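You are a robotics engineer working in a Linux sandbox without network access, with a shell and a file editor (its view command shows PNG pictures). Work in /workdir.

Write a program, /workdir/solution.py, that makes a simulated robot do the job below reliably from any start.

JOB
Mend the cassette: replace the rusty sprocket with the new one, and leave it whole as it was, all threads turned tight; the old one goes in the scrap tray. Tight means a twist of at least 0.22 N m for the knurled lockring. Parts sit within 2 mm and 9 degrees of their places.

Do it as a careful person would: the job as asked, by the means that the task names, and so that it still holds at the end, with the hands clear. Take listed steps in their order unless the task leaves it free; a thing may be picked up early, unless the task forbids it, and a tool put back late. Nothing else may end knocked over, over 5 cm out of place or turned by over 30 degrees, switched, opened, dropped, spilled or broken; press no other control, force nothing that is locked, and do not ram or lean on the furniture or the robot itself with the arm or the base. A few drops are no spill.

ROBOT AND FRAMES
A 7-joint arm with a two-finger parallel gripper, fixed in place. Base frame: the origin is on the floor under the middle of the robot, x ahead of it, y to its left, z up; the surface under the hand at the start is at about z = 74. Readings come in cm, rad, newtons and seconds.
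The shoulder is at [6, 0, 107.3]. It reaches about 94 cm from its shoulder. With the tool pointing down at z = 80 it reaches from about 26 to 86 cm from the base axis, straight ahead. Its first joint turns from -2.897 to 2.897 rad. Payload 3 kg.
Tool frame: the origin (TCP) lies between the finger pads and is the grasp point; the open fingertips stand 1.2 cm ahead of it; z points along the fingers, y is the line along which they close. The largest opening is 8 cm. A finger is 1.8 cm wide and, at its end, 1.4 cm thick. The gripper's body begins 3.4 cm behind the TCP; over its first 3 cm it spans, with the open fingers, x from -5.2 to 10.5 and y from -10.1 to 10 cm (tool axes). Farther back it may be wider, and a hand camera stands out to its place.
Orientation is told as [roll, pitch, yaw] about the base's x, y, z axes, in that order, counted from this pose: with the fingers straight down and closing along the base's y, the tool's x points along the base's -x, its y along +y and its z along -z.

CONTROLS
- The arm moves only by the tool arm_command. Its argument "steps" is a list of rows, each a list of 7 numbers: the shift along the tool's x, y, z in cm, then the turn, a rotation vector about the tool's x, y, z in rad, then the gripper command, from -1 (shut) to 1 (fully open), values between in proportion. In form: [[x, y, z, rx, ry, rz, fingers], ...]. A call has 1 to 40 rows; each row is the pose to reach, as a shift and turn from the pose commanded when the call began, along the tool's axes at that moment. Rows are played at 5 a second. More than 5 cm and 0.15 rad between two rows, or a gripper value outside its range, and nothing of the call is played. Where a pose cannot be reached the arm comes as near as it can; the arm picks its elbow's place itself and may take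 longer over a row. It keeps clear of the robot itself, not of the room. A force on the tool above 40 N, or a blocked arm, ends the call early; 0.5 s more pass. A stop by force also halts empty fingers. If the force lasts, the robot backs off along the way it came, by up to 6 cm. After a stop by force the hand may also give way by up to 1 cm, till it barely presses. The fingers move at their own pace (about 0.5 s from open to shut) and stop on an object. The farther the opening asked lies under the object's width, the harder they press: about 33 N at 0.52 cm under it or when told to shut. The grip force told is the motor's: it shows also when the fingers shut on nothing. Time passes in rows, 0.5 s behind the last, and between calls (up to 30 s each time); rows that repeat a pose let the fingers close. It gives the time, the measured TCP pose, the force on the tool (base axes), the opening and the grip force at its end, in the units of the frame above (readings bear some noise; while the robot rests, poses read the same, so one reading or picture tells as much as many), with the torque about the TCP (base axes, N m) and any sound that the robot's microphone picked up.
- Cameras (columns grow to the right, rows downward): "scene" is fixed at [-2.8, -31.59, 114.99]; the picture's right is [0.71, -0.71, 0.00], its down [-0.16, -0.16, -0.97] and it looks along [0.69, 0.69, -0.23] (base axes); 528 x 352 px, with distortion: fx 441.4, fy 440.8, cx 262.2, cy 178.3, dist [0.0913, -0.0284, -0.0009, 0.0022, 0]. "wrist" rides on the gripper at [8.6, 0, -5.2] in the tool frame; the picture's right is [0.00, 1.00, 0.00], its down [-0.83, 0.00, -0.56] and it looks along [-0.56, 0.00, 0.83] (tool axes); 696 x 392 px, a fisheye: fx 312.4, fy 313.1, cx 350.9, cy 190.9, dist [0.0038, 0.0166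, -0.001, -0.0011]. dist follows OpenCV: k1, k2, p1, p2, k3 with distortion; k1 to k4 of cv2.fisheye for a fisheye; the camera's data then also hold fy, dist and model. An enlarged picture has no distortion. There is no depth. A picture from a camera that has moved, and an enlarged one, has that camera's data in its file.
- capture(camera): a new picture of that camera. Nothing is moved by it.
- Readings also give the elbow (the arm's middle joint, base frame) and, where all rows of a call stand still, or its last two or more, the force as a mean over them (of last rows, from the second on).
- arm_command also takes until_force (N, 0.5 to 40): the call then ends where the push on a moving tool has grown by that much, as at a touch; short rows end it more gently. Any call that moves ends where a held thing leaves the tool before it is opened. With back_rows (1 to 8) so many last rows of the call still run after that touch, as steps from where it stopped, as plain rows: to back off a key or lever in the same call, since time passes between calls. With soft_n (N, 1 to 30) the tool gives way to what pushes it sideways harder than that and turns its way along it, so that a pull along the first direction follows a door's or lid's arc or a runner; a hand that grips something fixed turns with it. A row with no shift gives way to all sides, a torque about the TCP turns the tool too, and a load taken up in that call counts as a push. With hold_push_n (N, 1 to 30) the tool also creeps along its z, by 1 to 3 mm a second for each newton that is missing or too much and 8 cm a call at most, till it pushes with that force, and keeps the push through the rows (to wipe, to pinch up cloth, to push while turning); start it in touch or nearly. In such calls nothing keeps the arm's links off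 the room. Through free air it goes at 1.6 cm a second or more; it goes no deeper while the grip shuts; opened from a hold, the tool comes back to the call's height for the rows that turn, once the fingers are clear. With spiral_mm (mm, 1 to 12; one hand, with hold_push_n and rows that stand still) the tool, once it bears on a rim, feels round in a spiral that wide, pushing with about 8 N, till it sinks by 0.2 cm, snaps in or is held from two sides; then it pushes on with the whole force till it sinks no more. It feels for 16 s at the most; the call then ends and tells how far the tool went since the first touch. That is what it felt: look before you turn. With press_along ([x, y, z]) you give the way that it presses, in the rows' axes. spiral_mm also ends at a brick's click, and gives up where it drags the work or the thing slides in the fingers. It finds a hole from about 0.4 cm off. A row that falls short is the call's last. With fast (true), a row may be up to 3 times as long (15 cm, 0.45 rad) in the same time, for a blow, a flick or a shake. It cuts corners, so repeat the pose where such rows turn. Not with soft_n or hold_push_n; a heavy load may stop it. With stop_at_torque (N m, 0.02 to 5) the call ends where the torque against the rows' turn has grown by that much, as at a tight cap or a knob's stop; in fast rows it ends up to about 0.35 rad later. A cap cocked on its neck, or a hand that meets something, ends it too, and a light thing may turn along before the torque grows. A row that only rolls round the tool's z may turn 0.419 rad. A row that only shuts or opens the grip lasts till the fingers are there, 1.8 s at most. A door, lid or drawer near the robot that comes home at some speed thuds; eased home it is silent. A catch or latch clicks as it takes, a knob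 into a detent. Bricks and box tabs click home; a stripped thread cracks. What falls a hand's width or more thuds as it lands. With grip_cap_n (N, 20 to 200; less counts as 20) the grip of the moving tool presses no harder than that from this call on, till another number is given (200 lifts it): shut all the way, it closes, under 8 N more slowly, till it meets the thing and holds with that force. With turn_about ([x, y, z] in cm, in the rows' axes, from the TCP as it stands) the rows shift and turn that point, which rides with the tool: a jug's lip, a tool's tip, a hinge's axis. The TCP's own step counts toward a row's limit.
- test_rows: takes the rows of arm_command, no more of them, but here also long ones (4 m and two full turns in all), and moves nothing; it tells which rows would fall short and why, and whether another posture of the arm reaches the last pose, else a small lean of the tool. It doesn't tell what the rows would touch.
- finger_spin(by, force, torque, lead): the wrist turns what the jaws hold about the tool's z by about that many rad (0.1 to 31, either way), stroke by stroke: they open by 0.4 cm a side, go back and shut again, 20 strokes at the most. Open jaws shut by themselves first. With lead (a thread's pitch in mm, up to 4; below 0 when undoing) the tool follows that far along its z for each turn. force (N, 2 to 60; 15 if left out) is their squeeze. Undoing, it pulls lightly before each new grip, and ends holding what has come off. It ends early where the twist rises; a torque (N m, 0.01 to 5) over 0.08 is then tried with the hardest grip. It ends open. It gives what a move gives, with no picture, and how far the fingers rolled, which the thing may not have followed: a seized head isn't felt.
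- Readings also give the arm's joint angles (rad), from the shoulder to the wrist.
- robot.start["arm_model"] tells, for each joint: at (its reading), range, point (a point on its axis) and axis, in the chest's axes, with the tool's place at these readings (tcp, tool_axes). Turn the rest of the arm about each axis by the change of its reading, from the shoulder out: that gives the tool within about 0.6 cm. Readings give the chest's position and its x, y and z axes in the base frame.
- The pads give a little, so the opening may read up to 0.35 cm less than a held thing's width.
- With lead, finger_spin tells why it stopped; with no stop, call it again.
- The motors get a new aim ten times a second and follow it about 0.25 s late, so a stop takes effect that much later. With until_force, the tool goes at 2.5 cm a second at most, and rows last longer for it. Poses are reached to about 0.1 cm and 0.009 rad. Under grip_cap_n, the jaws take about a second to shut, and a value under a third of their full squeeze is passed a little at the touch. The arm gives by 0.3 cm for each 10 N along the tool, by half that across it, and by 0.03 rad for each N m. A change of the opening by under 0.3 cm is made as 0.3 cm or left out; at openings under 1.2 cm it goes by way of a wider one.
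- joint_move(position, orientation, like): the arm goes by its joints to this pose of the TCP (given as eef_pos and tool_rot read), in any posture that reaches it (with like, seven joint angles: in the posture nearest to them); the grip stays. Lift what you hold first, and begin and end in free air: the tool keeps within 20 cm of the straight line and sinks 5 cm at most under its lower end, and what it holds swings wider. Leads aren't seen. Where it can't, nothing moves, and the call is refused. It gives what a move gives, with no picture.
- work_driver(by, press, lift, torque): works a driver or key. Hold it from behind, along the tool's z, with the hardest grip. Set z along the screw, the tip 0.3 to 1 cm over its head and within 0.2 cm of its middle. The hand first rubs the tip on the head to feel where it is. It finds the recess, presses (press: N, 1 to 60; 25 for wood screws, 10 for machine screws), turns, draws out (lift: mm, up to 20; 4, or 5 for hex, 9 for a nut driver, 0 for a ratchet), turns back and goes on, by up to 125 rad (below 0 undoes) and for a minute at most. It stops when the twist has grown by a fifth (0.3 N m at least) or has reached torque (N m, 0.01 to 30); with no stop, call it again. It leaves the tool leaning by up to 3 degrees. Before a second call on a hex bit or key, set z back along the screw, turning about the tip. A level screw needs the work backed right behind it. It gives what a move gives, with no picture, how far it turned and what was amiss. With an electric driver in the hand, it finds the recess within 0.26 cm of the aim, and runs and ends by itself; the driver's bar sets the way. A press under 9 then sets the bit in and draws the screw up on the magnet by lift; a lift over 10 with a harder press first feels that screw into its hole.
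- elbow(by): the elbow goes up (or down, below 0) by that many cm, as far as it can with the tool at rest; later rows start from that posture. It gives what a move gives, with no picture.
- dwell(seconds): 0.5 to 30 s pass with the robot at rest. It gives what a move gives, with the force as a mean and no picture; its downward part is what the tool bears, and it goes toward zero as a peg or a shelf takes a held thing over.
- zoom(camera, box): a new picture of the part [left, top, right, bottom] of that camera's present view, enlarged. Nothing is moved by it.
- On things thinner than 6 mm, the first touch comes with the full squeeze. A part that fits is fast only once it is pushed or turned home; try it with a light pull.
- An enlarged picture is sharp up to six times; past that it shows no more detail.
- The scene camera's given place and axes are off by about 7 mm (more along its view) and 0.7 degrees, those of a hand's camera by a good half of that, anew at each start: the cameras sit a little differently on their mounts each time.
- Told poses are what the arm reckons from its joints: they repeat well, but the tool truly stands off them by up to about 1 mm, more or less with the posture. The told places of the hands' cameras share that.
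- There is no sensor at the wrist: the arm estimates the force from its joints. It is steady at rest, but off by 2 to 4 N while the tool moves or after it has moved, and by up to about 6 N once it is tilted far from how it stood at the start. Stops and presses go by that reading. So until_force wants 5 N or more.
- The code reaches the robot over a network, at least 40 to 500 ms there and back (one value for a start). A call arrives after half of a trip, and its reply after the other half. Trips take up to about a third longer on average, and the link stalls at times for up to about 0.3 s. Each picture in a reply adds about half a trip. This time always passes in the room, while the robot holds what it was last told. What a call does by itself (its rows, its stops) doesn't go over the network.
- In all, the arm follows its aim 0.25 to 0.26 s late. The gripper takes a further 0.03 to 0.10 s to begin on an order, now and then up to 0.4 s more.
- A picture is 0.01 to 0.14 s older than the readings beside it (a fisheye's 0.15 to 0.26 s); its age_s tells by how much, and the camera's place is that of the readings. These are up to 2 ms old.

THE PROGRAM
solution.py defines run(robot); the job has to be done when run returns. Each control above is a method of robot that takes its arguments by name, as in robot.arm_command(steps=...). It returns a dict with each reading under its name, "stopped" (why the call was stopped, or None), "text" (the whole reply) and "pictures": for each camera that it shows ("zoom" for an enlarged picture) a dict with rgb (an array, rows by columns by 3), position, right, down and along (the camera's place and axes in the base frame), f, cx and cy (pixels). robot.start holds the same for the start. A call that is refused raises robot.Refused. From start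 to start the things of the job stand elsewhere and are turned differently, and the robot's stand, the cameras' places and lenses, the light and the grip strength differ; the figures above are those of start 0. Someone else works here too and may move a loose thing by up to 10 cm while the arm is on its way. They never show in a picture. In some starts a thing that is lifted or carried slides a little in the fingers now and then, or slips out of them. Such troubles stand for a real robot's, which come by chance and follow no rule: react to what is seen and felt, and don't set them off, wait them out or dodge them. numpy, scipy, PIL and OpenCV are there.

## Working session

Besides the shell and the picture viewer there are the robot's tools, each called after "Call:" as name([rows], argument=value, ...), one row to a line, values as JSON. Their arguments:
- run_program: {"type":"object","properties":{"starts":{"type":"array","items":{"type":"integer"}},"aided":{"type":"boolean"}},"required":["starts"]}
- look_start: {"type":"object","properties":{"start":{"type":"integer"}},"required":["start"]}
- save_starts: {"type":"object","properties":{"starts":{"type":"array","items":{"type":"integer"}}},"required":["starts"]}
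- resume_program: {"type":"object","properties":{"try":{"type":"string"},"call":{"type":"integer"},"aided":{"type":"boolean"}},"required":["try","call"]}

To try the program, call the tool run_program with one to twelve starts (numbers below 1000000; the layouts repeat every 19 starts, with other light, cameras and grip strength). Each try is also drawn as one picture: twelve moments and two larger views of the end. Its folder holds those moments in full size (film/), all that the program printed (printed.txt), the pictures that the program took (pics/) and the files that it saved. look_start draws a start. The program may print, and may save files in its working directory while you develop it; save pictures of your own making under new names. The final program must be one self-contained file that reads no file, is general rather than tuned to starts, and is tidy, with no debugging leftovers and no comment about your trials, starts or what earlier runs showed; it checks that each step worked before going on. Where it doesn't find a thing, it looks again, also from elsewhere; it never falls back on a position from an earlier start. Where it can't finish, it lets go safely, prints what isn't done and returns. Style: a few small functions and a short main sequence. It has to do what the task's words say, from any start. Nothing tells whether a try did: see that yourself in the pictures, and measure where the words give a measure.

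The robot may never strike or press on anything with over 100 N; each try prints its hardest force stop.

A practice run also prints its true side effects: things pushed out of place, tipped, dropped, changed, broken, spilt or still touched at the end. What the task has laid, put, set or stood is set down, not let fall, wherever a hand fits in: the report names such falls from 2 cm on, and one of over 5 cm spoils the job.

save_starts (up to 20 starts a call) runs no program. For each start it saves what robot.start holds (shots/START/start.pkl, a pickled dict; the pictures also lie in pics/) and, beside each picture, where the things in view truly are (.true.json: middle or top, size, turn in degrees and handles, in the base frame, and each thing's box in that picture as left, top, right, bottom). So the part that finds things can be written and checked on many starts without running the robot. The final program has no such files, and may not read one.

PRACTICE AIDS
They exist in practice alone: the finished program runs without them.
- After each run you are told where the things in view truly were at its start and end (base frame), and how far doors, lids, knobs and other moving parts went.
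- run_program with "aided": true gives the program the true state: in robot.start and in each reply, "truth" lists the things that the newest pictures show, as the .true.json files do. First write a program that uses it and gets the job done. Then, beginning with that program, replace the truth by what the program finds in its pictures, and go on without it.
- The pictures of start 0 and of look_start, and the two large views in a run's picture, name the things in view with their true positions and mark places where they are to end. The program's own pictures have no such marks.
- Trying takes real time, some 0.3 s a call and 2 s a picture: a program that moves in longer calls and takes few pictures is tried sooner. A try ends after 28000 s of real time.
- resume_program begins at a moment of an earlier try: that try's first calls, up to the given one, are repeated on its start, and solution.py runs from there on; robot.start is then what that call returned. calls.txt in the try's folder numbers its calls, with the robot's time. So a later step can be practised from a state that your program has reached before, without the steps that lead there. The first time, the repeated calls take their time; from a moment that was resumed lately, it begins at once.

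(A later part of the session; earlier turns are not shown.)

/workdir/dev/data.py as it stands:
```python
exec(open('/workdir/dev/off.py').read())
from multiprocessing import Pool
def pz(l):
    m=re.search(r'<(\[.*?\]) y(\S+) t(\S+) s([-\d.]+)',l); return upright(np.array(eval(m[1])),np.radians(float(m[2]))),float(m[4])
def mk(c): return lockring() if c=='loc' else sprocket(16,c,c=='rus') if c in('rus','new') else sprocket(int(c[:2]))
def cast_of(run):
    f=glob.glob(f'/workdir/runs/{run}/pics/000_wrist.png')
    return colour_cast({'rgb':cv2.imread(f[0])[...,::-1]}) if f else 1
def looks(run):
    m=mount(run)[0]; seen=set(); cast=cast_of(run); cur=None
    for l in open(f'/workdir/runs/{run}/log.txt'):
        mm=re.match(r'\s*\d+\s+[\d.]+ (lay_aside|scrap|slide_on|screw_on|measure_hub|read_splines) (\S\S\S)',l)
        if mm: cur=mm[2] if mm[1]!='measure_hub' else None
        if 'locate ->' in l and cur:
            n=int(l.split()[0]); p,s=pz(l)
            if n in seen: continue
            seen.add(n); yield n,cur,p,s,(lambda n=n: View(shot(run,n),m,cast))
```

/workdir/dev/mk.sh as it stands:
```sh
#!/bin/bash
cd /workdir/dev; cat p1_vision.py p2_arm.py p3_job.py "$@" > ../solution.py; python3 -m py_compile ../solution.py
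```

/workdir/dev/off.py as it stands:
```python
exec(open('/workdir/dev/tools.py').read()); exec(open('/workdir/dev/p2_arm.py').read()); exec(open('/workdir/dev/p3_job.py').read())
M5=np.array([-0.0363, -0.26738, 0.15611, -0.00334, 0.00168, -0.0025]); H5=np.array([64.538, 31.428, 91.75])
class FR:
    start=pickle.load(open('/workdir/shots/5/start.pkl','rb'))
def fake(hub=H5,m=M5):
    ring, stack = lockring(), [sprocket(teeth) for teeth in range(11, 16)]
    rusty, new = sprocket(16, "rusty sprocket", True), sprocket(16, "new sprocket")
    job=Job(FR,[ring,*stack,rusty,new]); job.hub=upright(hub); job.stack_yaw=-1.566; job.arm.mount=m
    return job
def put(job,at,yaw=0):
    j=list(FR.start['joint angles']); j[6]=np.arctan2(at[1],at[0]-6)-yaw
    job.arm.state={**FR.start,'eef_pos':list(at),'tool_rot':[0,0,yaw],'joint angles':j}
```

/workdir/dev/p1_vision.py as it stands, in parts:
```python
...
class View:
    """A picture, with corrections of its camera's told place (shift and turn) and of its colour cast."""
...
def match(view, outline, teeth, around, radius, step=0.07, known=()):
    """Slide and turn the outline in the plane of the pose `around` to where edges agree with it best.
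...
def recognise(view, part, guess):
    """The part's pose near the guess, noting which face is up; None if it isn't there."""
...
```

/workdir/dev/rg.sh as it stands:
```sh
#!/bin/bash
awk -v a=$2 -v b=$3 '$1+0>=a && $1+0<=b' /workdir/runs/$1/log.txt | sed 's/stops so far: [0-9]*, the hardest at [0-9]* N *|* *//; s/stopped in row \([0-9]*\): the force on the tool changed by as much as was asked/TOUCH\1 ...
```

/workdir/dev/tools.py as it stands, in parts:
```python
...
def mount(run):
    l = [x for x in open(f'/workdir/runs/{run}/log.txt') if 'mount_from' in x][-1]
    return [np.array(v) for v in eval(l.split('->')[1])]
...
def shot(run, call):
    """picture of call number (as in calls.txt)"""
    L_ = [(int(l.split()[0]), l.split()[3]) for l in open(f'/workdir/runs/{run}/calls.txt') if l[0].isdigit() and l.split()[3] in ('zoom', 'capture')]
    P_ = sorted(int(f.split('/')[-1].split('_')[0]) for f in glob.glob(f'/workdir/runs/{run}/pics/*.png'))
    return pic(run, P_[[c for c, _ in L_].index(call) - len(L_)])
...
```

Call:
run_program(starts=[101,102,103,104,105,106,107,109,110,114,115,116])

```text
start 101: the program ran to its end; ended at 890 s after 353 calls; force stops 0; side effects: none; picture: runs/034_start101/film.png
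truly, at the start (base frame, cm): new sprocket middle [70.6, 14.4, 76.4], turned -90.0 degrees; fifteen tooth sprocket middle [64.6, 31.4, 88.9], turned -90.0 degrees; fourteen tooth sprocket middle [64.6, 31.4, 89.4], turned -90.0 degrees; thirteen tooth sprocket middle [64.6, 31.4, 89.8], turned -90.0 degrees; twelve tooth sprocket middle [64.6, 31.4, 90.3], turned -90.0 degrees; eleven tooth sprocket middle [64.6, 31.4, 90.8], turned -90.0 degrees; knurled lockring middle [64.6, 31.4, 91.2], turned -90.0 degrees; rusty sprocket middle [64.6, 31.4, 88.4], turned -90.0 degrees; scrap tray top [57.6, 7.4, 75.8], turned 90.0 degrees
truly, at the end (base frame, cm): new sprocket middle [64.6, 31.4, 88.4], turned -91.0 degrees; fifteen tooth sprocket middle [64.6, 31.5, 88.9], turned -90.0 degrees; fourteen tooth sprocket middle [64.6, 31.5, 89.4], turned -90.0 degrees; thirteen tooth sprocket middle [64.6, 31.5, 89.8], turned -90.0 degrees; twelve tooth sprocket middle [64.6, 31.5, 90.3], turned -90.0 degrees; eleven tooth sprocket middle [64.6, 31.5, 90.8], turned -90.0 degrees; knurled lockring middle [64.6, 31.5, 91.2], turned 81.0 degrees; rusty sprocket middle [57.7, 7.4, 76.0], turned -100.0 degrees; scrap tray top [57.6, 7.4, 75.8], turned 90.0 degrees; scrap tray middle [57.6, 7.4, 76.8], turned -90.0 degrees; rear hub in its axle vice middle [64.6, 31.5, 83.7], turned -90.0 degrees; cassette work board middle [64.6, 31.4, 75.1], turned -90.0 degrees
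slide_on, 15-tooth sprocket: the 15-tooth sprocket is no longer where it was seen
 [353, 890.2]

start 102: the program ran to its end; ended at 1166 s after 421 calls; force stops 0; side effects: none; picture: runs/034_start102/film.png
truly, at the start (base frame, cm): new sprocket middle [70.6, 24.4, 76.4], turned -90.0 degrees; fifteen tooth sprocket middle [64.6, 41.4, 88.9], turned -90.0 degrees; fourteen tooth sprocket middle [64.6, 41.4, 89.4], turned -90.0 degrees; thirteen tooth sprocket middle [64.6, 41.4, 89.8], turned -90.0 degrees; twelve tooth sprocket middle [64.6, 41.4, 90.3], turned -90.0 degrees; eleven tooth sprocket middle [64.6, 41.4, 90.8], turned -90.0 degrees; knurled lockring middle [64.6, 41.4, 91.2], turned -90.0 degrees; rusty sprocket middle [64.6, 41.4, 88.4], turned -90.0 degrees; scrap tray top [57.6, 17.4, 75.8], turned 90.0 degrees
truly, at the end (base frame, cm): new sprocket middle [64.6, 41.5, 88.4], turned -90.0 degrees; fifteen tooth sprocket middle [64.6, 41.5, 88.9], turned -90.0 degrees; fourteen tooth sprocket middle [64.6, 41.4, 89.4], turned -90.0 degrees; thirteen tooth sprocket middle [64.6, 41.4, 89.8], turned -90.0 degrees; twelve tooth sprocket middle [64.6, 41.5, 90.3], turned -90.0 degrees; eleven tooth sprocket middle [64.6, 41.4, 90.8], turned -90.0 degrees; knurled lockring middle [64.6, 41.4, 91.2], turned 79.0 degrees; rusty sprocket middle [57.8, 17.4, 76.0], turned -100.0 degrees; scrap tray top [57.6, 17.4, 75.8], turned 90.0 degrees; scrap tray middle [57.6, 17.4, 76.8], turned -90.0 degrees; rear hub in its axle vice middle [64.6, 41.4, 83.7], turned -90.0 degrees; cassette work board middle [64.6, 41.4, 75.1], turned -90.0 degrees
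slide_on, new sprocket: the new sprocket does not slide on
slide_on, new sprocket: stopped in row 5: the held thing left the tool; the commanded pose is now the measured one
slide_on, new sprocket: stopped in row 7: the held thing left the tool; the commanded pose is now the measured one
slide_on, 14-tooth sprocket: stopped in row 5: the held thing left the tool; the commanded pose is now the measured one
 [421, 1165.6]

start 103: the program ran to its end; ended at 820 s after 339 calls; force stops 0; side effects: none; picture: runs/034_start103/film.png
truly, at the start (base frame, cm): new sprocket middle [70.6, 14.4, 76.4], turned -90.0 degrees; fifteen tooth sprocket middle [64.6, 31.4, 88.9], turned -90.0 degrees; fourteen tooth sprocket middle [64.6, 31.4, 89.4], turned -90.0 degrees; thirteen tooth sprocket middle [64.6, 31.4, 89.8], turned -90.0 degrees; twelve tooth sprocket middle [64.6, 31.4, 90.3], turned -90.0 degrees; eleven tooth sprocket middle [64.6, 31.4, 90.8], turned -90.0 degrees; knurled lockring middle [64.6, 31.4, 91.2], turned -90.0 degrees; rusty sprocket middle [64.6, 31.4, 88.4], turned -90.0 degrees; scrap tray top [57.6, 7.4, 75.8], turned 90.0 degrees; scrap tray middle [57.6, 7.4, 76.8], turned -90.0 degrees
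truly, at the end (base frame, cm): new sprocket middle [64.6, 31.4, 88.4], turned -90.0 degrees; fifteen tooth sprocket middle [64.6, 31.4, 88.9], turned -89.0 degrees; fourteen tooth sprocket middle [64.6, 31.4, 89.4], turned -90.0 degrees; thirteen tooth sprocket middle [64.6, 31.4, 89.8], turned -90.0 degrees; twelve tooth sprocket middle [64.6, 31.4, 90.3], turned -90.0 degrees; eleven tooth sprocket middle [64.6, 31.4, 90.8], turned -90.0 degrees; knurled lockring middle [64.6, 31.4, 91.2], turned 81.0 degrees; rusty sprocket middle [57.6, 7.3, 76.0], turned -100.0 degrees; scrap tray top [57.6, 7.4, 75.8], turned 90.0 degrees; scrap tray middle [57.6, 7.4, 76.8], turned -90.0 degrees; rear hub in its axle vice middle [64.6, 31.4, 83.7], turned -90.0 degrees; cassette work board middle [64.6, 31.4, 75.1], turned -90.0 degrees
lay_aside, 13-tooth sprocket: the 14-tooth sprocket comes along with it
 [339, 819.8]

start 104: the program ran to its end; ended at 815 s after 329 calls; force stops 0; side effects: none; picture: runs/034_start104/film.png
truly, at the start (base frame, cm): new sprocket middle [70.6, 9.4, 76.4], turned -90.0 degrees; fifteen tooth sprocket middle [64.6, 26.4, 88.9], turned -90.0 degrees; fourteen tooth sprocket middle [64.6, 26.4, 89.4], turned -90.0 degrees; thirteen tooth sprocket middle [64.6, 26.4, 89.8], turned -90.0 degrees; twelve tooth sprocket middle [64.6, 26.4, 90.3], turned -90.0 degrees; eleven tooth sprocket middle [64.6, 26.4, 90.8], turned -90.0 degrees; knurled lockring middle [64.6, 26.4, 91.2], turned -90.0 degrees; rusty sprocket middle [64.6, 26.4, 88.4], turned -90.0 degrees; scrap tray top [57.6, 2.4, 75.8], turned 90.0 degrees
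truly, at the end (base frame, cm): new sprocket middle [64.6, 26.4, 88.4], turned -90.0 degrees; fifteen tooth sprocket middle [64.6, 26.5, 88.9], turned -90.0 degrees; fourteen tooth sprocket middle [64.6, 26.4, 89.4], turned -89.0 degrees; thirteen tooth sprocket middle [64.6, 26.5, 89.8], turned -90.0 degrees; twelve tooth sprocket middle [64.6, 26.5, 90.3], turned -90.0 degrees; eleven tooth sprocket middle [64.6, 26.4, 90.8], turned -90.0 degrees; knurled lockring middle [64.6, 26.4, 91.2], turned 80.0 degrees; rusty sprocket middle [57.8, 2.5, 76.0], turned -101.0 degrees; scrap tray top [57.6, 2.4, 75.8], turned 90.0 degrees; scrap tray middle [57.6, 2.4, 76.8], turned -90.0 degrees; rear hub in its axle vice middle [64.6, 26.4, 83.7], turned -90.0 degrees; cassette work board middle [64.6, 26.4, 75.1], turned -90.0 degrees
slide_on, 14-tooth sprocket: the 14-tooth sprocket is no longer where it was seen
 [329, 815.2]

start 105: the program ran to its end; ended at 837 s after 329 calls; force stops 0; side effects: none; picture: runs/034_start105/film.png
truly, at the start (base frame, cm): new sprocket middle [80.6, 14.4, 76.4], turned -90.0 degrees; fifteen tooth sprocket middle [74.6, 31.4, 88.9], turned -90.0 degrees; fourteen tooth sprocket middle [74.6, 31.4, 89.4], turned -90.0 degrees; thirteen tooth sprocket middle [74.6, 31.4, 89.8], turned -90.0 degrees; twelve tooth sprocket middle [74.6, 31.4, 90.3], turned -90.0 degrees; eleven tooth sprocket middle [74.6, 31.4, 90.8], turned -90.0 degrees; knurled lockring middle [74.6, 31.4, 91.2], turned -90.0 degrees; rusty sprocket middle [74.6, 31.4, 88.4], turned -90.0 degrees; scrap tray top [67.6, 7.4, 75.8], turned 90.0 degrees
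truly, at the end (base frame, cm): new sprocket middle [74.6, 31.4, 88.4], turned -90.0 degrees; fifteen tooth sprocket middle [74.6, 31.4, 88.9], turned -90.0 degrees; fourteen tooth sprocket middle [74.6, 31.4, 89.4], turned -90.0 degrees; thirteen tooth sprocket middle [74.6, 31.4, 89.8], turned -90.0 degrees; twelve tooth sprocket middle [74.6, 31.4, 90.3], turned -90.0 degrees; eleven tooth sprocket middle [74.6, 31.4, 90.8], turned -90.0 degrees; knurled lockring middle [74.6, 31.4, 91.2], turned 68.0 degrees; rusty sprocket middle [67.8, 7.5, 76.0], turned -101.0 degrees; scrap tray top [67.6, 7.4, 75.8], turned 90.0 degrees; scrap tray middle [67.6, 7.4, 76.8], turned -90.0 degrees; rear hub in its axle vice middle [74.6, 31.4, 83.7], turned -90.0 degrees; cassette work board middle [74.6, 31.4, 75.1], turned -90.0 degrees; cassette leaflet middle [102.0, 27.4, 87.3], turned -91.0 degrees
 [329, 836.4]

start 106: the program ran to its end; ended at 1032 s after 372 calls; force stops 0; side effects: none; picture: runs/034_start106/film.png
truly, at the start (base frame, cm): new sprocket middle [70.6, 19.4, 76.4], turned -90.0 degrees; fifteen tooth sprocket middle [64.6, 36.4, 88.9], turned -90.0 degrees; fourteen tooth sprocket middle [64.6, 36.4, 89.4], turned -90.0 degrees; thirteen tooth sprocket middle [64.6, 36.4, 89.8], turned -90.0 degrees; twelve tooth sprocket middle [64.6, 36.4, 90.3], turned -90.0 degrees; eleven tooth sprocket middle [64.6, 36.4, 90.8], turned -90.0 degrees; knurled lockring middle [64.6, 36.4, 91.2], turned -90.0 degrees; rusty sprocket middle [64.6, 36.4, 88.4], turned -90.0 degrees; scrap tray top [57.6, 12.4, 75.8], turned 90.0 degrees
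truly, at the end (base frame, cm): new sprocket middle [64.6, 36.5, 88.4], turned -89.0 degrees; fifteen tooth sprocket middle [64.6, 36.5, 88.9], turned -89.0 degrees; fourteen tooth sprocket middle [64.6, 36.4, 89.4], turned -89.0 degrees; thirteen tooth sprocket middle [64.6, 36.4, 89.8], turned -89.0 degrees; twelve tooth sprocket middle [64.6, 36.5, 90.3], turned -89.0 degrees; eleven tooth sprocket middle [64.6, 36.4, 90.8], turned -89.0 degrees; knurled lockring middle [64.6, 36.4, 91.2], turned 82.0 degrees; rusty sprocket middle [57.8, 12.5, 76.0], turned -100.0 degrees; scrap tray top [57.6, 12.4, 75.8], turned 90.0 degrees; scrap tray middle [57.6, 12.4, 76.8], turned -90.0 degrees; rear hub in its axle vice middle [64.6, 36.4, 83.7], turned -90.0 degrees; cassette work board middle [64.6, 36.4, 75.1], turned -90.0 degrees
lay_aside, 15-tooth sprocket: stopped in row 22: the held thing left the tool; the commanded pose is now the measured one
slide_on, 15-tooth sprocket: the fingers met something beside the 15-tooth sprocket
 [372, 1031.7]

start 107: the program ran to its end; ended at 992 s after 368 calls; force stops 0; side effects: none; picture: runs/034_start107/film.png
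truly, at the start (base frame, cm): new sprocket middle [75.6, 9.4, 76.4], turned -90.0 degrees; fifteen tooth sprocket middle [69.6, 26.4, 88.9], turned -90.0 degrees; fourteen tooth sprocket middle [69.6, 26.4, 89.4], turned -90.0 degrees; thirteen tooth sprocket middle [69.6, 26.4, 89.8], turned -90.0 degrees; twelve tooth sprocket middle [69.6, 26.4, 90.3], turned -90.0 degrees; eleven tooth sprocket middle [69.6, 26.4, 90.8], turned -90.0 degrees; knurled lockring middle [69.6, 26.4, 91.2], turned -90.0 degrees; rusty sprocket middle [69.6, 26.4, 88.4], turned -90.0 degrees; scrap tray top [62.6, 2.4, 75.8], turned 90.0 degrees; rear hub in its axle vice middle [69.6, 26.4, 83.7], turned -90.0 degrees
truly, at the end (base frame, cm): new sprocket middle [69.6, 26.4, 88.4], turned -89.0 degrees; fifteen tooth sprocket middle [69.6, 26.4, 88.9], turned -89.0 degrees; fourteen tooth sprocket middle [69.6, 26.4, 89.4], turned -89.0 degrees; thirteen tooth sprocket middle [69.6, 26.4, 89.8], turned -89.0 degrees; twelve tooth sprocket middle [69.6, 26.4, 90.3], turned -90.0 degrees; eleven tooth sprocket middle [69.6, 26.4, 90.8], turned -90.0 degrees; knurled lockring middle [69.6, 26.4, 91.2], turned 88.0 degrees; rusty sprocket middle [62.9, 2.4, 76.0], turned -100.0 degrees; scrap tray top [62.6, 2.4, 75.8], turned 90.0 degrees; scrap tray middle [62.6, 2.4, 76.8], turned -90.0 degrees; rear hub in its axle vice middle [69.6, 26.4, 83.7], turned -90.0 degrees; cassette work board middle [69.6, 26.4, 75.1], turned -90.0 degrees
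lay_aside, 13-tooth sprocket: stopped in row 39: the held thing left the tool; the commanded pose is now the measured one
lay_aside, 14-tooth sprocket: stopped in row 32: the held thing left the tool; the commanded pose is now the measured one
screw_on, lockring: the fingers missed the lockring
 [368, 992.3]

start 109: the program ran to its end; ended at 850 s after 322 calls; force stops 0; side effects: none; picture: runs/034_start109/film.png
truly, at the start (base frame, cm): new sprocket middle [70.6, 14.4, 76.4], turned -90.0 degrees; fifteen tooth sprocket middle [64.6, 31.4, 88.9], turned -90.0 degrees; fourteen tooth sprocket middle [64.6, 31.4, 89.4], turned -90.0 degrees; thirteen tooth sprocket middle [64.6, 31.4, 89.8], turned -90.0 degrees; twelve tooth sprocket middle [64.6, 31.4, 90.3], turned -90.0 degrees; eleven tooth sprocket middle [64.6, 31.4, 90.8], turned -90.0 degrees; knurled lockring middle [64.6, 31.4, 91.2], turned -90.0 degrees; rusty sprocket middle [64.6, 31.4, 88.4], turned -90.0 degrees; scrap tray top [57.6, 7.4, 75.8], turned 90.0 degrees; scrap tray middle [57.6, 7.4, 76.8], turned -90.0 degrees
truly, at the end (base frame, cm): new sprocket middle [64.6, 31.4, 88.4], turned -90.0 degrees; fifteen tooth sprocket middle [64.6, 31.4, 88.9], turned -90.0 degrees; fourteen tooth sprocket middle [64.6, 31.4, 89.4], turned -90.0 degrees; thirteen tooth sprocket middle [64.6, 31.4, 89.8], turned -90.0 degrees; twelve tooth sprocket middle [64.6, 31.4, 90.3], turned -90.0 degrees; eleven tooth sprocket middle [64.6, 31.4, 90.8], turned -90.0 degrees; knurled lockring middle [64.6, 31.4, 91.2], turned 77.0 degrees; rusty sprocket middle [57.6, 7.4, 76.0], turned -100.0 degrees; scrap tray top [57.6, 7.4, 75.8], turned 90.0 degrees; scrap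 tray middle [57.6, 7.4, 76.8], turned -90.0 degrees; rear hub in its axle vice middle [64.6, 31.4, 83.7], turned -90.0 degrees; cassette work board middle [64.6, 31.4, 75.1], turned -90.0 degrees
 [322, 849.6]

start 110: the program ran to its end; ended at 867 s after 332 calls; force stops 0; side effects: none; picture: runs/034_start110/film.png
truly, at the start (base frame, cm): new sprocket middle [70.6, 14.4, 76.4], turned -90.0 degrees; fifteen tooth sprocket middle [64.6, 31.4, 88.9], turned -90.0 degrees; fourteen tooth sprocket middle [64.6, 31.4, 89.4], turned -90.0 degrees; thirteen tooth sprocket middle [64.6, 31.4, 89.8], turned -90.0 degrees; twelve tooth sprocket middle [64.6, 31.4, 90.3], turned -90.0 degrees; eleven tooth sprocket middle [64.6, 31.4, 90.8], turned -90.0 degrees; knurled lockring middle [64.6, 31.4, 91.2], turned -90.0 degrees; rusty sprocket middle [64.6, 31.4, 88.4], turned -90.0 degrees; scrap tray top [57.6, 7.4, 75.8], turned 90.0 degrees; scrap tray middle [57.6, 7.4, 76.8], turned -90.0 degrees
truly, at the end (base frame, cm): new sprocket middle [64.5, 31.4, 88.4], turned -90.0 degrees; fifteen tooth sprocket middle [64.5, 31.4, 88.9], turned -90.0 degrees; fourteen tooth sprocket middle [64.6, 31.4, 89.4], turned -90.0 degrees; thirteen tooth sprocket middle [64.5, 31.4, 89.8], turned -90.0 degrees; twelve tooth sprocket middle [64.5, 31.4, 90.3], turned -90.0 degrees; eleven tooth sprocket middle [64.5, 31.4, 90.8], turned -90.0 degrees; knurled lockring middle [64.6, 31.4, 91.2], turned 78.0 degrees; rusty sprocket middle [57.8, 7.2, 76.0], turned -100.0 degrees; scrap tray top [57.6, 7.4, 75.8], turned 90.0 degrees; scrap tray middle [57.6, 7.4, 76.8], turned -90.0 degrees; rear hub in its axle vice middle [64.6, 31.4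, 83.7], turned -90.0 degrees; cassette work board middle [64.6, 31.4, 75.1], turned -90.0 degrees
 [332, 867.2]

start 114: the program ran to its end; ended at 1619 s after 590 calls; force stops 0; side effects: none; picture: runs/034_start114/film.png
truly, at the start (base frame, cm): new sprocket middle [70.6, 14.4, 76.4], turned -90.0 degrees; fifteen tooth sprocket middle [64.6, 31.4, 88.9], turned -90.0 degrees; fourteen tooth sprocket middle [64.6, 31.4, 89.4], turned -90.0 degrees; thirteen tooth sprocket middle [64.6, 31.4, 89.8], turned -90.0 degrees; twelve tooth sprocket middle [64.6, 31.4, 90.3], turned -90.0 degrees; eleven tooth sprocket middle [64.6, 31.4, 90.8], turned -90.0 degrees; knurled lockring middle [64.6, 31.4, 91.2], turned -90.0 degrees; rusty sprocket middle [64.6, 31.4, 88.4], turned -90.0 degrees; scrap tray top [57.6, 7.4, 75.8], turned 90.0 degrees
truly, at the end (base frame, cm): new sprocket middle [64.6, 31.4, 88.4], turned -90.0 degrees; fifteen tooth sprocket middle [64.6, 31.4, 88.9], turned -90.0 degrees; fourteen tooth sprocket middle [64.6, 31.4, 89.4], turned -90.0 degrees; thirteen tooth sprocket middle [64.6, 31.4, 89.8], turned -90.0 degrees; twelve tooth sprocket middle [64.6, 31.4, 90.3], turned -90.0 degrees; eleven tooth sprocket middle [64.6, 31.4, 90.8], turned -90.0 degrees; knurled lockring middle [64.6, 31.4, 91.2], turned 70.0 degrees; rusty sprocket middle [57.4, 7.4, 76.0], turned -101.0 degrees; scrap tray top [57.6, 7.4, 75.8], turned 90.0 degrees; scrap tray middle [57.6, 7.4, 76.8], turned -90.0 degrees; rear hub in its axle vice middle [64.6, 31.4, 83.7], turned -90.0 degrees; cassette work board middle [64.6, 31.4, 75.1], turned -90.0 degrees
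lay_aside, 14-tooth sprocket: the 15-tooth sprocket comes along with it
scrap, rusty sprocket: stopped in row 6: the held thing left the tool; the commanded pose is now the measured one
scrap, rusty sprocket: the fingers met something beside the rusty sprocket
scrap, rusty sprocket: the fingers met something beside the rusty sprocket
scrap, rusty sprocket: stopped in row 5: the held thing left the tool; the commanded pose is now the measured one
slide_on, 13-tooth sprocket: stopped in row 6: the [590, 1618.8]

start 115: the program ran to its end; ended at 842 s after 331 calls; force stops 0; side effects: none; picture: runs/034_start115/film.png
truly, at the start (base frame, cm): new sprocket middle [70.6, 14.4, 76.4], turned -90.0 degrees; fifteen tooth sprocket middle [64.6, 31.4, 88.9], turned -90.0 degrees; fourteen tooth sprocket middle [64.6, 31.4, 89.4], turned -90.0 degrees; thirteen tooth sprocket middle [64.6, 31.4, 89.8], turned -90.0 degrees; twelve tooth sprocket middle [64.6, 31.4, 90.3], turned -90.0 degrees; eleven tooth sprocket middle [64.6, 31.4, 90.8], turned -90.0 degrees; knurled lockring middle [64.6, 31.4, 91.2], turned -90.0 degrees; rusty sprocket middle [64.6, 31.4, 88.4], turned -90.0 degrees; scrap tray top [57.6, 7.4, 75.8], turned 90.0 degrees; rear hub in its axle vice middle [64.6, 31.4, 83.7], turned -90.0 degrees
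truly, at the end (base frame, cm): new sprocket middle [64.6, 31.5, 88.4], turned -90.0 degrees; fifteen tooth sprocket middle [64.6, 31.4, 88.9], turned -90.0 degrees; fourteen tooth sprocket middle [64.6, 31.5, 89.4], turned -90.0 degrees; thirteen tooth sprocket middle [64.6, 31.4, 89.8], turned -90.0 degrees; twelve tooth sprocket middle [64.6, 31.5, 90.3], turned -90.0 degrees; eleven tooth sprocket middle [64.6, 31.5, 90.8], turned -90.0 degrees; knurled lockring middle [64.6, 31.4, 91.2], turned 72.0 degrees; rusty sprocket middle [57.6, 7.4, 76.0], turned -100.0 degrees; scrap tray top [57.6, 7.4, 75.8], turned 90.0 degrees; scrap tray middle [57.6, 7.4, 76.8], turned -90.0 degrees; rear hub in its axle vice middle [64.6, 31.4, 83.7], turned -90.0 degrees; cassette work board middle [64.6, 31.4, 75.1], turned -90.0 degrees
 [331, 842.0]

start 116: the program ran to its end; ended at 829 s after 324 calls; force stops 0; side effects: none; picture: runs/034_start116/film.png
truly, at the start (base frame, cm): new sprocket middle [75.6, 4.4, 76.4], turned -90.0 degrees; fifteen tooth sprocket middle [69.6, 21.4, 88.9], turned -90.0 degrees; fourteen tooth sprocket middle [69.6, 21.4, 89.4], turned -90.0 degrees; thirteen tooth sprocket middle [69.6, 21.4, 89.8], turned -90.0 degrees; twelve tooth sprocket middle [69.6, 21.4, 90.3], turned -90.0 degrees; eleven tooth sprocket middle [69.6, 21.4, 90.8], turned -90.0 degrees; knurled lockring middle [69.6, 21.4, 91.2], turned -90.0 degrees; rusty sprocket middle [69.6, 21.4, 88.4], turned -90.0 degrees; scrap tray top [62.6, -2.6, 75.8], turned 90.0 degrees
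truly, at the end (base frame, cm): new sprocket middle [69.6, 21.4, 88.4], turned -89.0 degrees; fifteen tooth sprocket middle [69.6, 21.4, 88.9], turned -90.0 degrees; fourteen tooth sprocket middle [69.6, 21.4, 89.4], turned -90.0 degrees; thirteen tooth sprocket middle [69.6, 21.5, 89.8], turned -90.0 degrees; twelve tooth sprocket middle [69.6, 21.5, 90.3], turned -90.0 degrees; eleven tooth sprocket middle [69.6, 21.5, 90.8], turned -90.0 degrees; knurled lockring middle [69.6, 21.4, 91.2], turned 73.0 degrees; rusty sprocket middle [62.8, -2.6, 76.0], turned -101.0 degrees; scrap tray top [62.6, -2.6, 75.8], turned 90.0 degrees; scrap tray middle [62.6, -2.6, 76.8], turned -90.0 degrees; rear hub in its axle vice middle [69.6, 21.4, 83.7], turned -90.0 degrees; cassette work board middle [69.6, 21.4, 75.1], turned -90.0 degrees
 [324, 829.3]
```

```bash
cd /workdir/dev; cp p1_vision.py p2_arm.py p3_job.py p9_log.py old5/; n=$(grep -h '!!' ../runs/034_start102/log.txt | head -1 | awk '{print $1}'); ./rg.sh 034_start102 $((n-20)) $((n+1)) 150 | grep -v flipped; echo ======; n=$(grep -h '!!.*lockring' ../runs/034_start107/log.txt | head -1 | awk '{print $1}'); ./rg.sh 034_start107 $((n-8)) $((n+12)) 150 | grep -v locate; echo =====;  grep -h '!!' ../runs/034_start114/log.txt | cut -c1-110
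```

```text
164 . 36 {'uf': 12} [70.66,24.48,79.06] [-1.218] F[-0.2,1.0,-1.0] Tz0.01 op7.62 g0.0 
165 confirm 0.96 <[70.61,24.43,76.68] y-90.0 t0.1 s0.94>
166 . 6 {'uf': 8} [70.6,24.45,77.53] [-1.218] F[0.3,-0.1,0.2] Tz0.06 op7.62 g0.1 
167 . 2 [70.6,24.45,77.56] [-1.218] F[0.3,-0.2,0.4] Tz0.06 op6.5 g27.9 
167 grip -> <[70.62,24.45,77.52] y-70.0 t0.1 s0.00>
168 . 7 [70.63,24.43,95.73] [-1.218] F[-0.7,1.6,-0.4] Tz-0.27 op6.5 g28.0 
169 . 9 [64.69,41.46,98.92] [-1.216] F[0.5,0.6,0.0] Tz-0.05 op6.5 g27.9 
170 see_hub -> <[64.59,41.47,91.79] y0.4 t0.0 s0.65>
171 locate -> <[64.72,41.46,97.99] y-89.9 t0.6 s0.80> new like 0.88
171 recognise -> <[64.72,41.46,97.99] y-89.9 t0.6 s0.80>
171 see_held -> <[0.02,0.02,-0.93] y-20.2 t0.1 s0.00>
172 . 9 [64.56,41.41,92.71] [-1.211] F[-0.1,0.0,1.1] Tz-0.07 op6.5 g28.0 
173 locate -> <[64.57,41.41,91.83] y-89.6 t0.1 s0.82> new like 0.92
173 recognise -> <[64.57,41.41,91.83] y-89.6 t0.1 s0.82>
173 see_held -> <[0.01,0.01,-0.88] y-20.2 t0.1 s0.00>
174 . 1 [64.56,41.55,92.72] [-1.202] F[-1.2,-0.5,1.0] Tz-0.06 op6.5 g27.7 
175 . 1 [64.64,41.48,92.7] [-1.212] F[-0.5,0.0,0.6] Tz0.09 op6.5 g28.0 
176 . 1 [64.55,41.44,92.7] [-1.211] F[0.6,0.5,0.0] Tz-0.22 op6.5 g27.5 
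177 . 1 [64.57,41.56,92.69] [-1.211] F[-0.1,0.0,-0.5] Tz-0.15 op6.5 g27.6 
178 . 35 {'uf': 6} [64.58,41.55,91.96] [-1.206] F[1.4,-1.1,-0.9] Tz-0.02 op6.53 g27.7 TOUCH13
179 . 16 {'hold_push_n': 5} [64.57,41.48,91.88] [-1.204] F[0.5,1.7,4.2] Tz-0.26 op6.53 g28.8 
180 . 27 {'uf': 6} [64.56,41.48,91.88] [-1.204] F[1.1,2.1,1.3] Tz-0.16 op6.53 g27.8 TOUCH5
181 . 16 {'hold_push_n': 5} [64.58,41.49,91.88] [-1.208] F[-0.1,0.6,3.8] Tz-0.11 op6.53 g28.0 
182 . 27 {'uf': 6} [64.57,41.49,91.88] [-1.208] F[0.2,1.2,0.5] Tz-0.19 op6.53 g28.0 TOUCH5
183 . 16 {'hold_push_n': 5} [64.57,41.49,91.88] [-1.206] F[-1.8,1.8,5.4] Tz-0.23 op6.53 g27.5 
184 . 27 {'uf': 6} [64.57,41.5,91.87] [-1.204] F[-0.3,2.3,1.2] Tz-0.24 op6.53 g28.7 TOUCH5
184 !! Retry in slide_on: the new sprocket does not slide on
184 empty_hand new sprocket
185 . 8 {'uf': 25} [64.54,41.47,93.81] [-1.204] F[0.7,-0.1,-0.7] Tz-0.01 op6.53 g28.5 
185 park new sprocket
======
320 recognise -> <[56.47,12.79,76.57] y-0.0 t0.6 s0.83>
320 grip lockring <[56.47,12.79,76.57] y-0.0 t0.6 s0.83>
321 . 4 [56.45,12.76,95.77] [-0.002] F[-1.3,0.0,1.1] Tz-0.08 op4.94 g0.0 
322 . 3 [56.5,12.83,95.74] [-0.354] F[-0.7,-0.5,1.0] Tz-0.03 op4.94 g0.2 
323 . 37 {'uf': 12} [56.51,12.79,78.76] [-0.002,0.012,-0.344] F[-0.1,-0.6,0.6] Tz0.08 op4.94 g0.1 
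324 confirm 0.39 <[56.42,12.81,76.61] y-7.8 t0.9 s0.36>
325 . 6 {'uf': 8} [56.47,12.8,77.19] [-0.002,0.012,-0.344] F[0.2,-0.2,0.7] Tz0.07 op4.94 g0.0 
326 . 2 [56.47,12.8,77.21] [-0.002,0.012,-0.344] F[0.1,-0.3,0.6] Tz0.05 op0.0 g21.2 
327 . 2 [56.47,12.8,77.21] [-0.002,0.012,-0.344] F[0.1,-0.2,0.7] Tz0.06 op0.81 g0.0 
328 . 3 [56.45,12.8,80.21] [-0.002,0.012,-0.344] F[-0.1,-1.2,1.3] Tz-0.13 op0.81 g0.0 
328 !! Retry in grip: the fingers missed the lockring
328 empty_hand lockring
329 . 2 [56.46,12.81,80.2] [-0.002,0.012,-0.344] F[0.1,-1.1,1.4] Tz-0.12 op0.81 g0.0 
330 . 3 [56.45,12.76,83.26] [-0.002,0.01,-0.344] F[-0.5,0.2,1.4] Tz-0.3 op0.81 g0.0 
330 screw_on lockring
330 see_lying lockring <[56.47,12.79,76.57] y-0.0 t0.6 s0.83>
331 . 5 [56.47,12.82,95.72] [-0.342] F[-0.9,0.6,0.3] Tz-0.16 op0.81 g0.1 
332 . 5 [56.58,12.81,95.8] [0.347] F[0.3,0.3,0.0] Tz-0.06 op0.81 g0.1 
333 . 27 {'uf': 12} [56.53,12.74,83.69] [0.342] F[-0.5,-1.7,2.0] Tz0.17 op0.81 g0.1 
335 . 5 [56.54,12.71,95.82] [0.344] F[0.9,-0.3,1.3] Tz-0.08 op0.81 g0.0 
336 . 5 [63.48,12.83,98.78] [0.005] F[-1.7,0.7,0.8] Tz-0.14 op0.81 g0.0 
338 . 18 [52.41,18.48,98.75] [2.198] F[0.1,-0.6,0.9] Tz-0.15 op0.81 g0.1 
340 . 18 [57.61,26.41,95.81] [0.002] F[-0.7,1.5,1.3] Tz-0.06 op0.81 g0.1 
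=====
 109  273.8   !! Retry in lift_alone: the 15-tooth sprocket comes along with it
 156  365.0   !! Retry in find_tray: stopped in row 6: the held thing left the tool; the commanded pose is now
 190  535.6   !! Retry in grip: the fingers met something beside the rusty sprocket
 205  582.6   !! Retry in grip: the fingers met something beside the rusty sprocket
 222  632.0   !! Retry in find_tray: stopped in row 5: the held thing left the tool; the commanded pose is now
 340  889.0  !! Retry in slide_on: stopped in row 6: the held thing left the tool; the commanded pose is now t
 365  978.7    !! Retry in grip: the fingers missed the 13-tooth sprocket
 377 1004.2    !! Retry in grip: the 13-tooth sprocket is no longer where it was seen
 419 1145.6    !! Retry in grip: the 13-tooth sprocket is no longer where it was seen
 447 1220.3    !! Retry in grip: the 13-tooth sprocket is no longer where it was seen
```

```bash
cd /workdir/dev; grep -h -A3 'read_splines' ../runs/034_start102/log.txt | head -1; grep -h 'recognise' ../runs/034_start102/log.txt | head -1 | cut -c1-100; cat > t21.py <<'E'
import re,glob,sys
for f in sorted(glob.glob('/workdir/runs/03[2-9]_start*/log.txt')):
    out=[];cur=None;held=None;hub=None;sy=None
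    L=open(f).read().split('\n')
    for i,l in enumerate(L):
        m=re.match(r'\s*\d+\s+[\d.]+ slide_on (\S\S)',l)
        if m: cur=m[1]
        if 'recognise ->' in l and sy is None: sy=re.search(r' y(\S+)',l)[1]
        if 'see_hub ->' in l: hub=re.search(r'\[(.*?)\]',l)[1]
        if "'hold_push_n': 5" in l:
            g=lambda s: eval(re.search(r'\} (\[.*?\])',s)[1]); h=eval(hub)
            out.append(f'{cur}@{l.split()[0]}:{g(L[i-1])[2]-h[2]:.2f}({g(L[i-1])[0]-h[0]:.2f},{g(L[i-1])[1]-h[1]:.2f})>{g(l)[2]-h[2]:.2f}')
    if out: print(f.split('/')[3],sy,*out)
E
python3 t21.py;  n=$(grep -h 'slide_on 15' ../runs/034_start102/log.txt | head -1 | awk '{print $1}'); ./rg.sh 034_start102 $((n-13)) $((n-4)) 150 | grep -v locate
```

```text
  39  173.2 read_splines 11-tooth sprocket
  42  178.0   recognise -> <[64.67, 41.42, 91.03] y-89.5 t0.0 s0.77>
032_start12 -89.5 15@242:0.42(-0.06,0.16)>-0.91
032_start59 -89.6 11@438:0.50(0.05,0.08)>0.08
033_start41 -89.6 15@221:-0.41(0.04,0.00)>-1.58
033_start55 -89.5 13@253:0.56(-0.07,0.06)>-0.91
034_start101 -89.6 ne@185:0.20(0.01,0.10)>-0.04 ne@187:-0.05(0.00,0.01)>-0.12 ne@189:-0.13(0.00,-0.01)>-0.92 14@248:-0.34(-0.07,-0.06)>-1.30
034_start102 -89.5 ne@179:0.17(-0.01,0.08)>0.09 ne@181:0.09(-0.03,0.01)>0.09 ne@183:0.09(-0.02,0.02)>0.09
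034_start105 -89.6 14@225:0.39(0.23,0.01)>0.08 14@227:0.06(0.11,0.03)>-0.30
034_start106 -89.8 11@333:0.50(0.12,-0.04)>0.05
034_start116 -89.5 15@196:0.58(0.05,0.05)>-0.11
250 . 7 [36.22,40.16,95.79] [1.224] F[-1.0,0.6,0.3] Tz-0.22 op6.53 g28.3 
251 . 12 [64.52,41.69,98.87] [-0.157] F[0.1,2.4,0.2] Tz-0.11 op6.53 g28.2 
252 see_hub -> <[64.62,41.45,91.79] y1.0 t0.0 s0.76>
253 recognise -> <[64.54,41.67,98.09] y-88.7 t0.5 s0.77>
253 see_held -> <[0.02,-0.01,-0.78] y-79.7 t0.0 s0.00>
254 . 9 [64.66,41.47,92.66] [-0.176] F[0.1,1.3,2.0] Tz-0.18 op6.53 g27.9 
255 recognise -> <[64.71,41.45,91.85] y-89.8 t0.1 s0.82>
255 see_held -> <[0.06,-0.01,-0.81] y-79.7 t0.2 s0.00>
256 . 1 [64.57,41.43,92.62] [-0.176] F[0.4,1.6,1.8] Tz-0.25 op6.53 g28.1 
257 . 1 [64.57,41.45,92.6] [-0.167] F[0.9,1.0,1.7] Tz-0.11 op6.53 g27.9 
258 . 35 {'uf': 6} [64.58,41.48,89.46] [-0.168] F[-0.1,-1.7,6.2] Tz-0.06 op6.53 g28.4 
259 . 2 [64.57,41.48,89.46] [-0.168] F[0.1,0.7,-0.1] Tz-0.15 op7.23 g0.0 
```

```bash
cd /workdir/dev; ./rg.sh 034_start114 340 480 130 | grep -E 'recognise|grip|confirm|!!|set_down|see_held|thud' 
```

```text
340 !! Retry in slide_on: stopped in row 6: the held thing left the tool; the commanded pose is now the measured one
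353 recognise -> <[55.24,24.53,75.87] y-148.1 t6.6 s0.85>
357 recognise -> <[55.24,24.54,75.87] y-148.1 t6.6 s0.87>
357 grip 13T <[55.24,24.54,75.87] y-148.1 t6.6 s0.87>
361 confirm 0.77 <[55.24,24.55,75.86] y-148.1 t6.6 s0.68>
365 !! Retry in grip: the fingers missed the 13T
371 recognise -> <[55.37,24.28,75.87] y-147.1 t6.5 s0.91>
373 recognise -> <[55.37,24.29,75.85] y-147.1 t6.4 s0.90>
373 grip 13T <[55.37,24.29,75.85] y-147.1 t6.4 s0.90>
377 confirm 0.23 <[55.41,24.28,75.83] y-146.7 t6.2 s0.20>
377 !! Retry in grip: the 13T is no longer where it was seen
393 recognise -> <[57.6,19.43,75.56] y-139.0 t0.2 s0.98>
397 recognise -> <[57.58,19.44,75.57] y-139.0 t0.2 s0.96>
397 grip 13T <[57.58,19.44,75.57] y-139.0 t0.2 s0.96>
401 confirm 0.85 <[57.58,19.46,75.58] y-138.9 t0.0 s0.80>
403 grip -> <[57.58,19.44,76.62] y41.0 t0.2 s0.00>
406 set_down 13T <[36.0,34.72,73.99] y90.0 t0.0 s0.00>
415 recognise -> <[36.07,34.72,74.15] y-89.6 t0.1 s0.75>
415 grip 13T <[36.07,34.72,74.15] y90.4 t0.0 s0.00> <[36.06,34.94,75.48] y90.4 t47.0 s0.00>
419 confirm 0.34 <[36.02,34.72,73.8] y90.3 t11.1 s0.28>
419 !! Retry in grip: the 13T is no longer where it was seen
425 recognise -> <[36.07,34.73,74.19] y-89.6 t0.1 s0.77>
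427 recognise -> <[36.06,34.73,74.17] y-89.6 t0.1 s0.75>
427 grip 13T <[36.06,34.73,74.17] y-89.6 t0.1 s0.75>
429 confirm 0.83 <[36.08,34.75,74.18] y-89.6 t0.1 s0.77>
431 grip -> <[36.06,34.73,75.22] y10.4 t0.1 s0.00>
434 set_down 13T <[35.81,34.56,73.99] y90.0 t0.0 s0.00>
443 recognise -> <[35.87,34.58,74.18] y-10.1 t0.0 s0.70>
443 grip 13T <[35.87,34.58,74.18] y89.9 t0.0 s0.00> <[35.87,34.8,75.51] y89.9 t47.0 s0.00>
447 confirm 0.31 <[35.77,34.6,73.68] y88.6 t9.0 s0.27>
447 !! Retry in grip: the 13T is no longer where it was seen
453 recognise -> <[35.84,34.61,74.14] y-10.1 t0.2 s0.87>
457 recognise -> <[35.85,34.57,74.18] y-10.1 t0.1 s0.72>
457 grip 13T <[35.85,34.57,74.18] y-10.1 t0.1 s0.72>
459 confirm 0.82 <[35.82,34.59,74.19] y-10.1 t0.1 s0.77>
461 grip -> <[35.85,34.57,75.23] y-30.1 t0.1 s0.00>
464 set_down 13T <[35.86,34.67,73.99] y90.0 t0.0 s0.00>
473 recognise -> <[35.9,34.67,74.17] y110.0 t0.1 s0.76>
473 grip 13T <[35.9,34.67,74.17] y90.0 t0.0 s0.00> <[35.9,34.89,75.49] y90.0 t47.0 s0.00>
477 confirm 0.67 <[35.88,34.64,74.12] y82.3 t0.8 s0.49>
479 grip -> <[35.9,34.89,75.49] y90.0 t47.0 s0.00>
```

```bash
cd /workdir/dev; grep -h confirm ../runs/034_start*/log.txt | grep -v '!!' | awk '{print $4}' | sort | head -14 | tr '\n' ' '; grep -n '^178 \|^179 ' ../runs/034_start102/calls.txt | cut -c1-150; cat > ../solution.py <<'E'
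import numpy as np
def run(robot):
    def sh(o): print(o['eef_pos'],o['tool_rot'],o['wrist_force'],o['torque'],o['opening'],(o['stopped'] or '')[:20])
    def tr():
        o=robot.zoom(camera='wrist',box=[240,170,460,392])
        for t in o.get('truth',[]):
            if 'new' in t['name'] or 'hub' in t['name']: print({k:v for k,v in t.items() if k in('name','centre','yaw','tilt')})
    sh(robot.start); tr()
    for f in (8,12,16):
        sh(robot.arm_command(steps=[[0,0,.08*k,0,0,0,-1] for k in range(1,11)],until_force=f)); tr()
E
```

```text
0.23 0.31 0.31 0.34 0.35 0.36 0.39 0.51 0.66 0.67 0.70 0.77 0.77 0.78 178:178 484.7 s arm_command
179:179 488.8 s arm_command
```

Call:
resume_program(try="034_start102", call=180, aided=true)

```text
start 102: the program ran to its end; ended at 501 s after 7 calls; force stops 0; side effects: sprocket is still touched; picture: runs/035_start102/film.png
truly, at the start (base frame, cm): new sprocket middle [70.6, 24.4, 76.4], turned -90.0 degrees; fifteen tooth sprocket middle [64.6, 41.4, 88.9], turned -90.0 degrees; fourteen tooth sprocket middle [64.6, 41.4, 89.4], turned -90.0 degrees; thirteen tooth sprocket middle [64.6, 41.4, 89.8], turned -90.0 degrees; twelve tooth sprocket middle [64.6, 41.4, 90.3], turned -90.0 degrees; eleven tooth sprocket middle [64.6, 41.4, 90.8], turned -90.0 degrees; knurled lockring middle [64.6, 41.4, 91.2], turned -90.0 degrees; rusty sprocket middle [64.6, 41.4, 88.4], turned -90.0 degrees; scrap tray top [57.6, 17.4, 75.8], turned 90.0 degrees
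truly, at the end (base frame, cm): new sprocket middle [64.6, 41.5, 90.9], turned -90.0 degrees; fifteen tooth sprocket middle [59.3, 28.8, 75.6], turned -10.0 degrees; fourteen tooth sprocket middle [52.5, 58.3, 75.6], turned -101.0 degrees; thirteen tooth sprocket middle [52.3, 50.2, 75.6], turned -101.0 degrees; twelve tooth sprocket middle [52.0, 42.5, 75.6], turned -100.0 degrees; eleven tooth sprocket middle [51.8, 35.0, 75.6], turned -100.0 degrees; knurled lockring middle [51.5, 28.1, 76.0], turned 90.0 degrees; rusty sprocket middle [57.8, 17.4, 76.0], turned -100.0 degrees; scrap tray top [57.6, 17.4, 75.8], turned 90.0 degrees; rear hub in its axle vice middle [64.6, 41.4, 83.7], turned -90.0 degrees; cassette work board middle [64.6, 41.4, 75.1], turned -90.0 degrees; cassette leaflet middle [91.7, 40.0, 87.3], turned -90.0 degrees; scrap tray middle [57.6, 17.4, 76.8], turned -90.0 degrees
[64.57, 41.49, 91.87] [0.005, -0.005, -1.205] [1.1, 2.1, 1.3] [-0.34, 0.09, -0.16] 6.53 stopped in row 5: th
{'name': 'new sprocket', 'centre': [64.6, 41.5, 90.9], 'yaw': -90.0, 'tilt': 12}
{'name': 'rear hub in its axle vice', 'centre': [64.6, 41.4, 83.7], 'yaw': -90.0, 'tilt': 0}
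[64.57, 41.49, 91.87] [0.005, -0.005, -1.205] [1.5, 2.2, 1.0] [-0.37, 0.02, -0.17] 6.53 stopped in row 7: th
{'name': 'new sprocket', 'centre': [64.6, 41.5, 90.9], 'yaw': -90.0, 'tilt': 12}
{'name': 'rear hub in its axle vice', 'centre': [64.6, 41.4, 83.7], 'yaw': -90.0, 'tilt': 0}
[64.58, 41.49, 91.87] [0.005, -0.005, -1.205] [2.0, 1.4, 0.5] [-0.22, 0.1, -0.29] 6.53 stopped in row 10: t
{'name': 'new sprocket', 'centre': [64.6, 41.5, 90.9], 'yaw': -90.0, 'tilt': 12}
{'name': 'rear hub in its axle vice', 'centre': [64.6, 41.4, 83.7], 'yaw': -90.0, 'tilt': 0}
[64.58, 41.5, 91.87] [0.009, -0.005, -1.204] [-2.1, -1.4, 13.6] [-0.36, 0.15, -0.33] 6.53 
{'name': 'new sprocket', 'centre': [64.6, 41.5, 90.9], 'yaw': -90.0, 'tilt': 12}
{'name': 'rear hub in its axle vice', 'centre': [64.6, 41.4, 83.7], 'yaw': -90.0, 'tilt': 0}
```

```bash
cd /workdir/dev; ./mk.sh; ls ../runs | tail -2; ls ../runs/035*/pics | tail
```

```text
034_start116
035_start102
211_zoom.json
211_zoom.png
213_zoom.json
213_zoom.png
216_zoom.json
216_zoom.png
218_zoom.json
218_zoom.png
```

```bash
cd /workdir/dev; cat > t22.py <<'E'
exec(open('data.py').read())
def one(run):
    cv2.setNumThreads(1); m=mount(run)[0]; cast=cast_of(run); R=[]
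    for l in open(f'/workdir/runs/{run}/log.txt'):
        if 'recognise ->' in l: rn=int(l.split()[0]); rp=pz(l)[0]
        mm=re.match(r'\s*\d+\s+[\d.]+\s+grip (\w\S\S)',l)
        if mm: cur=mm[1]
        if re.match(r'\s*\d+\s+[\d.]+\s+confirm',l):
            n=int(l.split()[0]); old=float(l.split()[3]); part=mk(cur)
            p=recognise(View(shot(run,rn),m,cast),part,rp) if old<0.88 else rp
            v=View(shot(run,n),m,cast)
            R.append((round(match(v,part.outline,0,p,0.2).score,2),old,cur,run[9:],n))
    return R
R=sorted(sum(Pool(2).map(one,[r.split('/')[-1] for r in glob.glob('/workdir/runs/03[34]_*')]),[]))
print(len(R),*R[:20],sep='\n')
E
timeout 500 python3 t22.py
```

```text
156
(0.02, 0.36, '15-', '106', 213)
(0.03, 0.31, '15-', '101', 202)
(0.03, 0.39, 'loc', '107', 324)
(0.04, 0.23, '13-', '114', 377)
(0.08, 0.35, '14-', '104', 209)
(0.59, 0.82, '13-', '114', 459)
(0.6, 0.77, '13-', '114', 361)
(0.61, 0.51, 'new', '102', 231)
(0.63, 0.31, '13-', '114', 447)
(0.63, 0.67, '13-', '114', 477)
(0.64, 0.34, '13-', '114', 419)
(0.65, 0.83, '13-', '114', 429)
(0.69, 0.66, 'rus', '114', 219)
(0.69, 0.78, 'rus', '114', 236)
(0.7, 0.67, 'rus', '48', 196)
(0.73, 0.87, 'new', '54', 176)
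(0.75, 0.85, '13-', '114', 401)
(0.75, 0.93, 'new', '102', 247)
(0.77, 0.94, '11-', '114', 546)
(0.79, 0.96, '13-', '114', 493)
```

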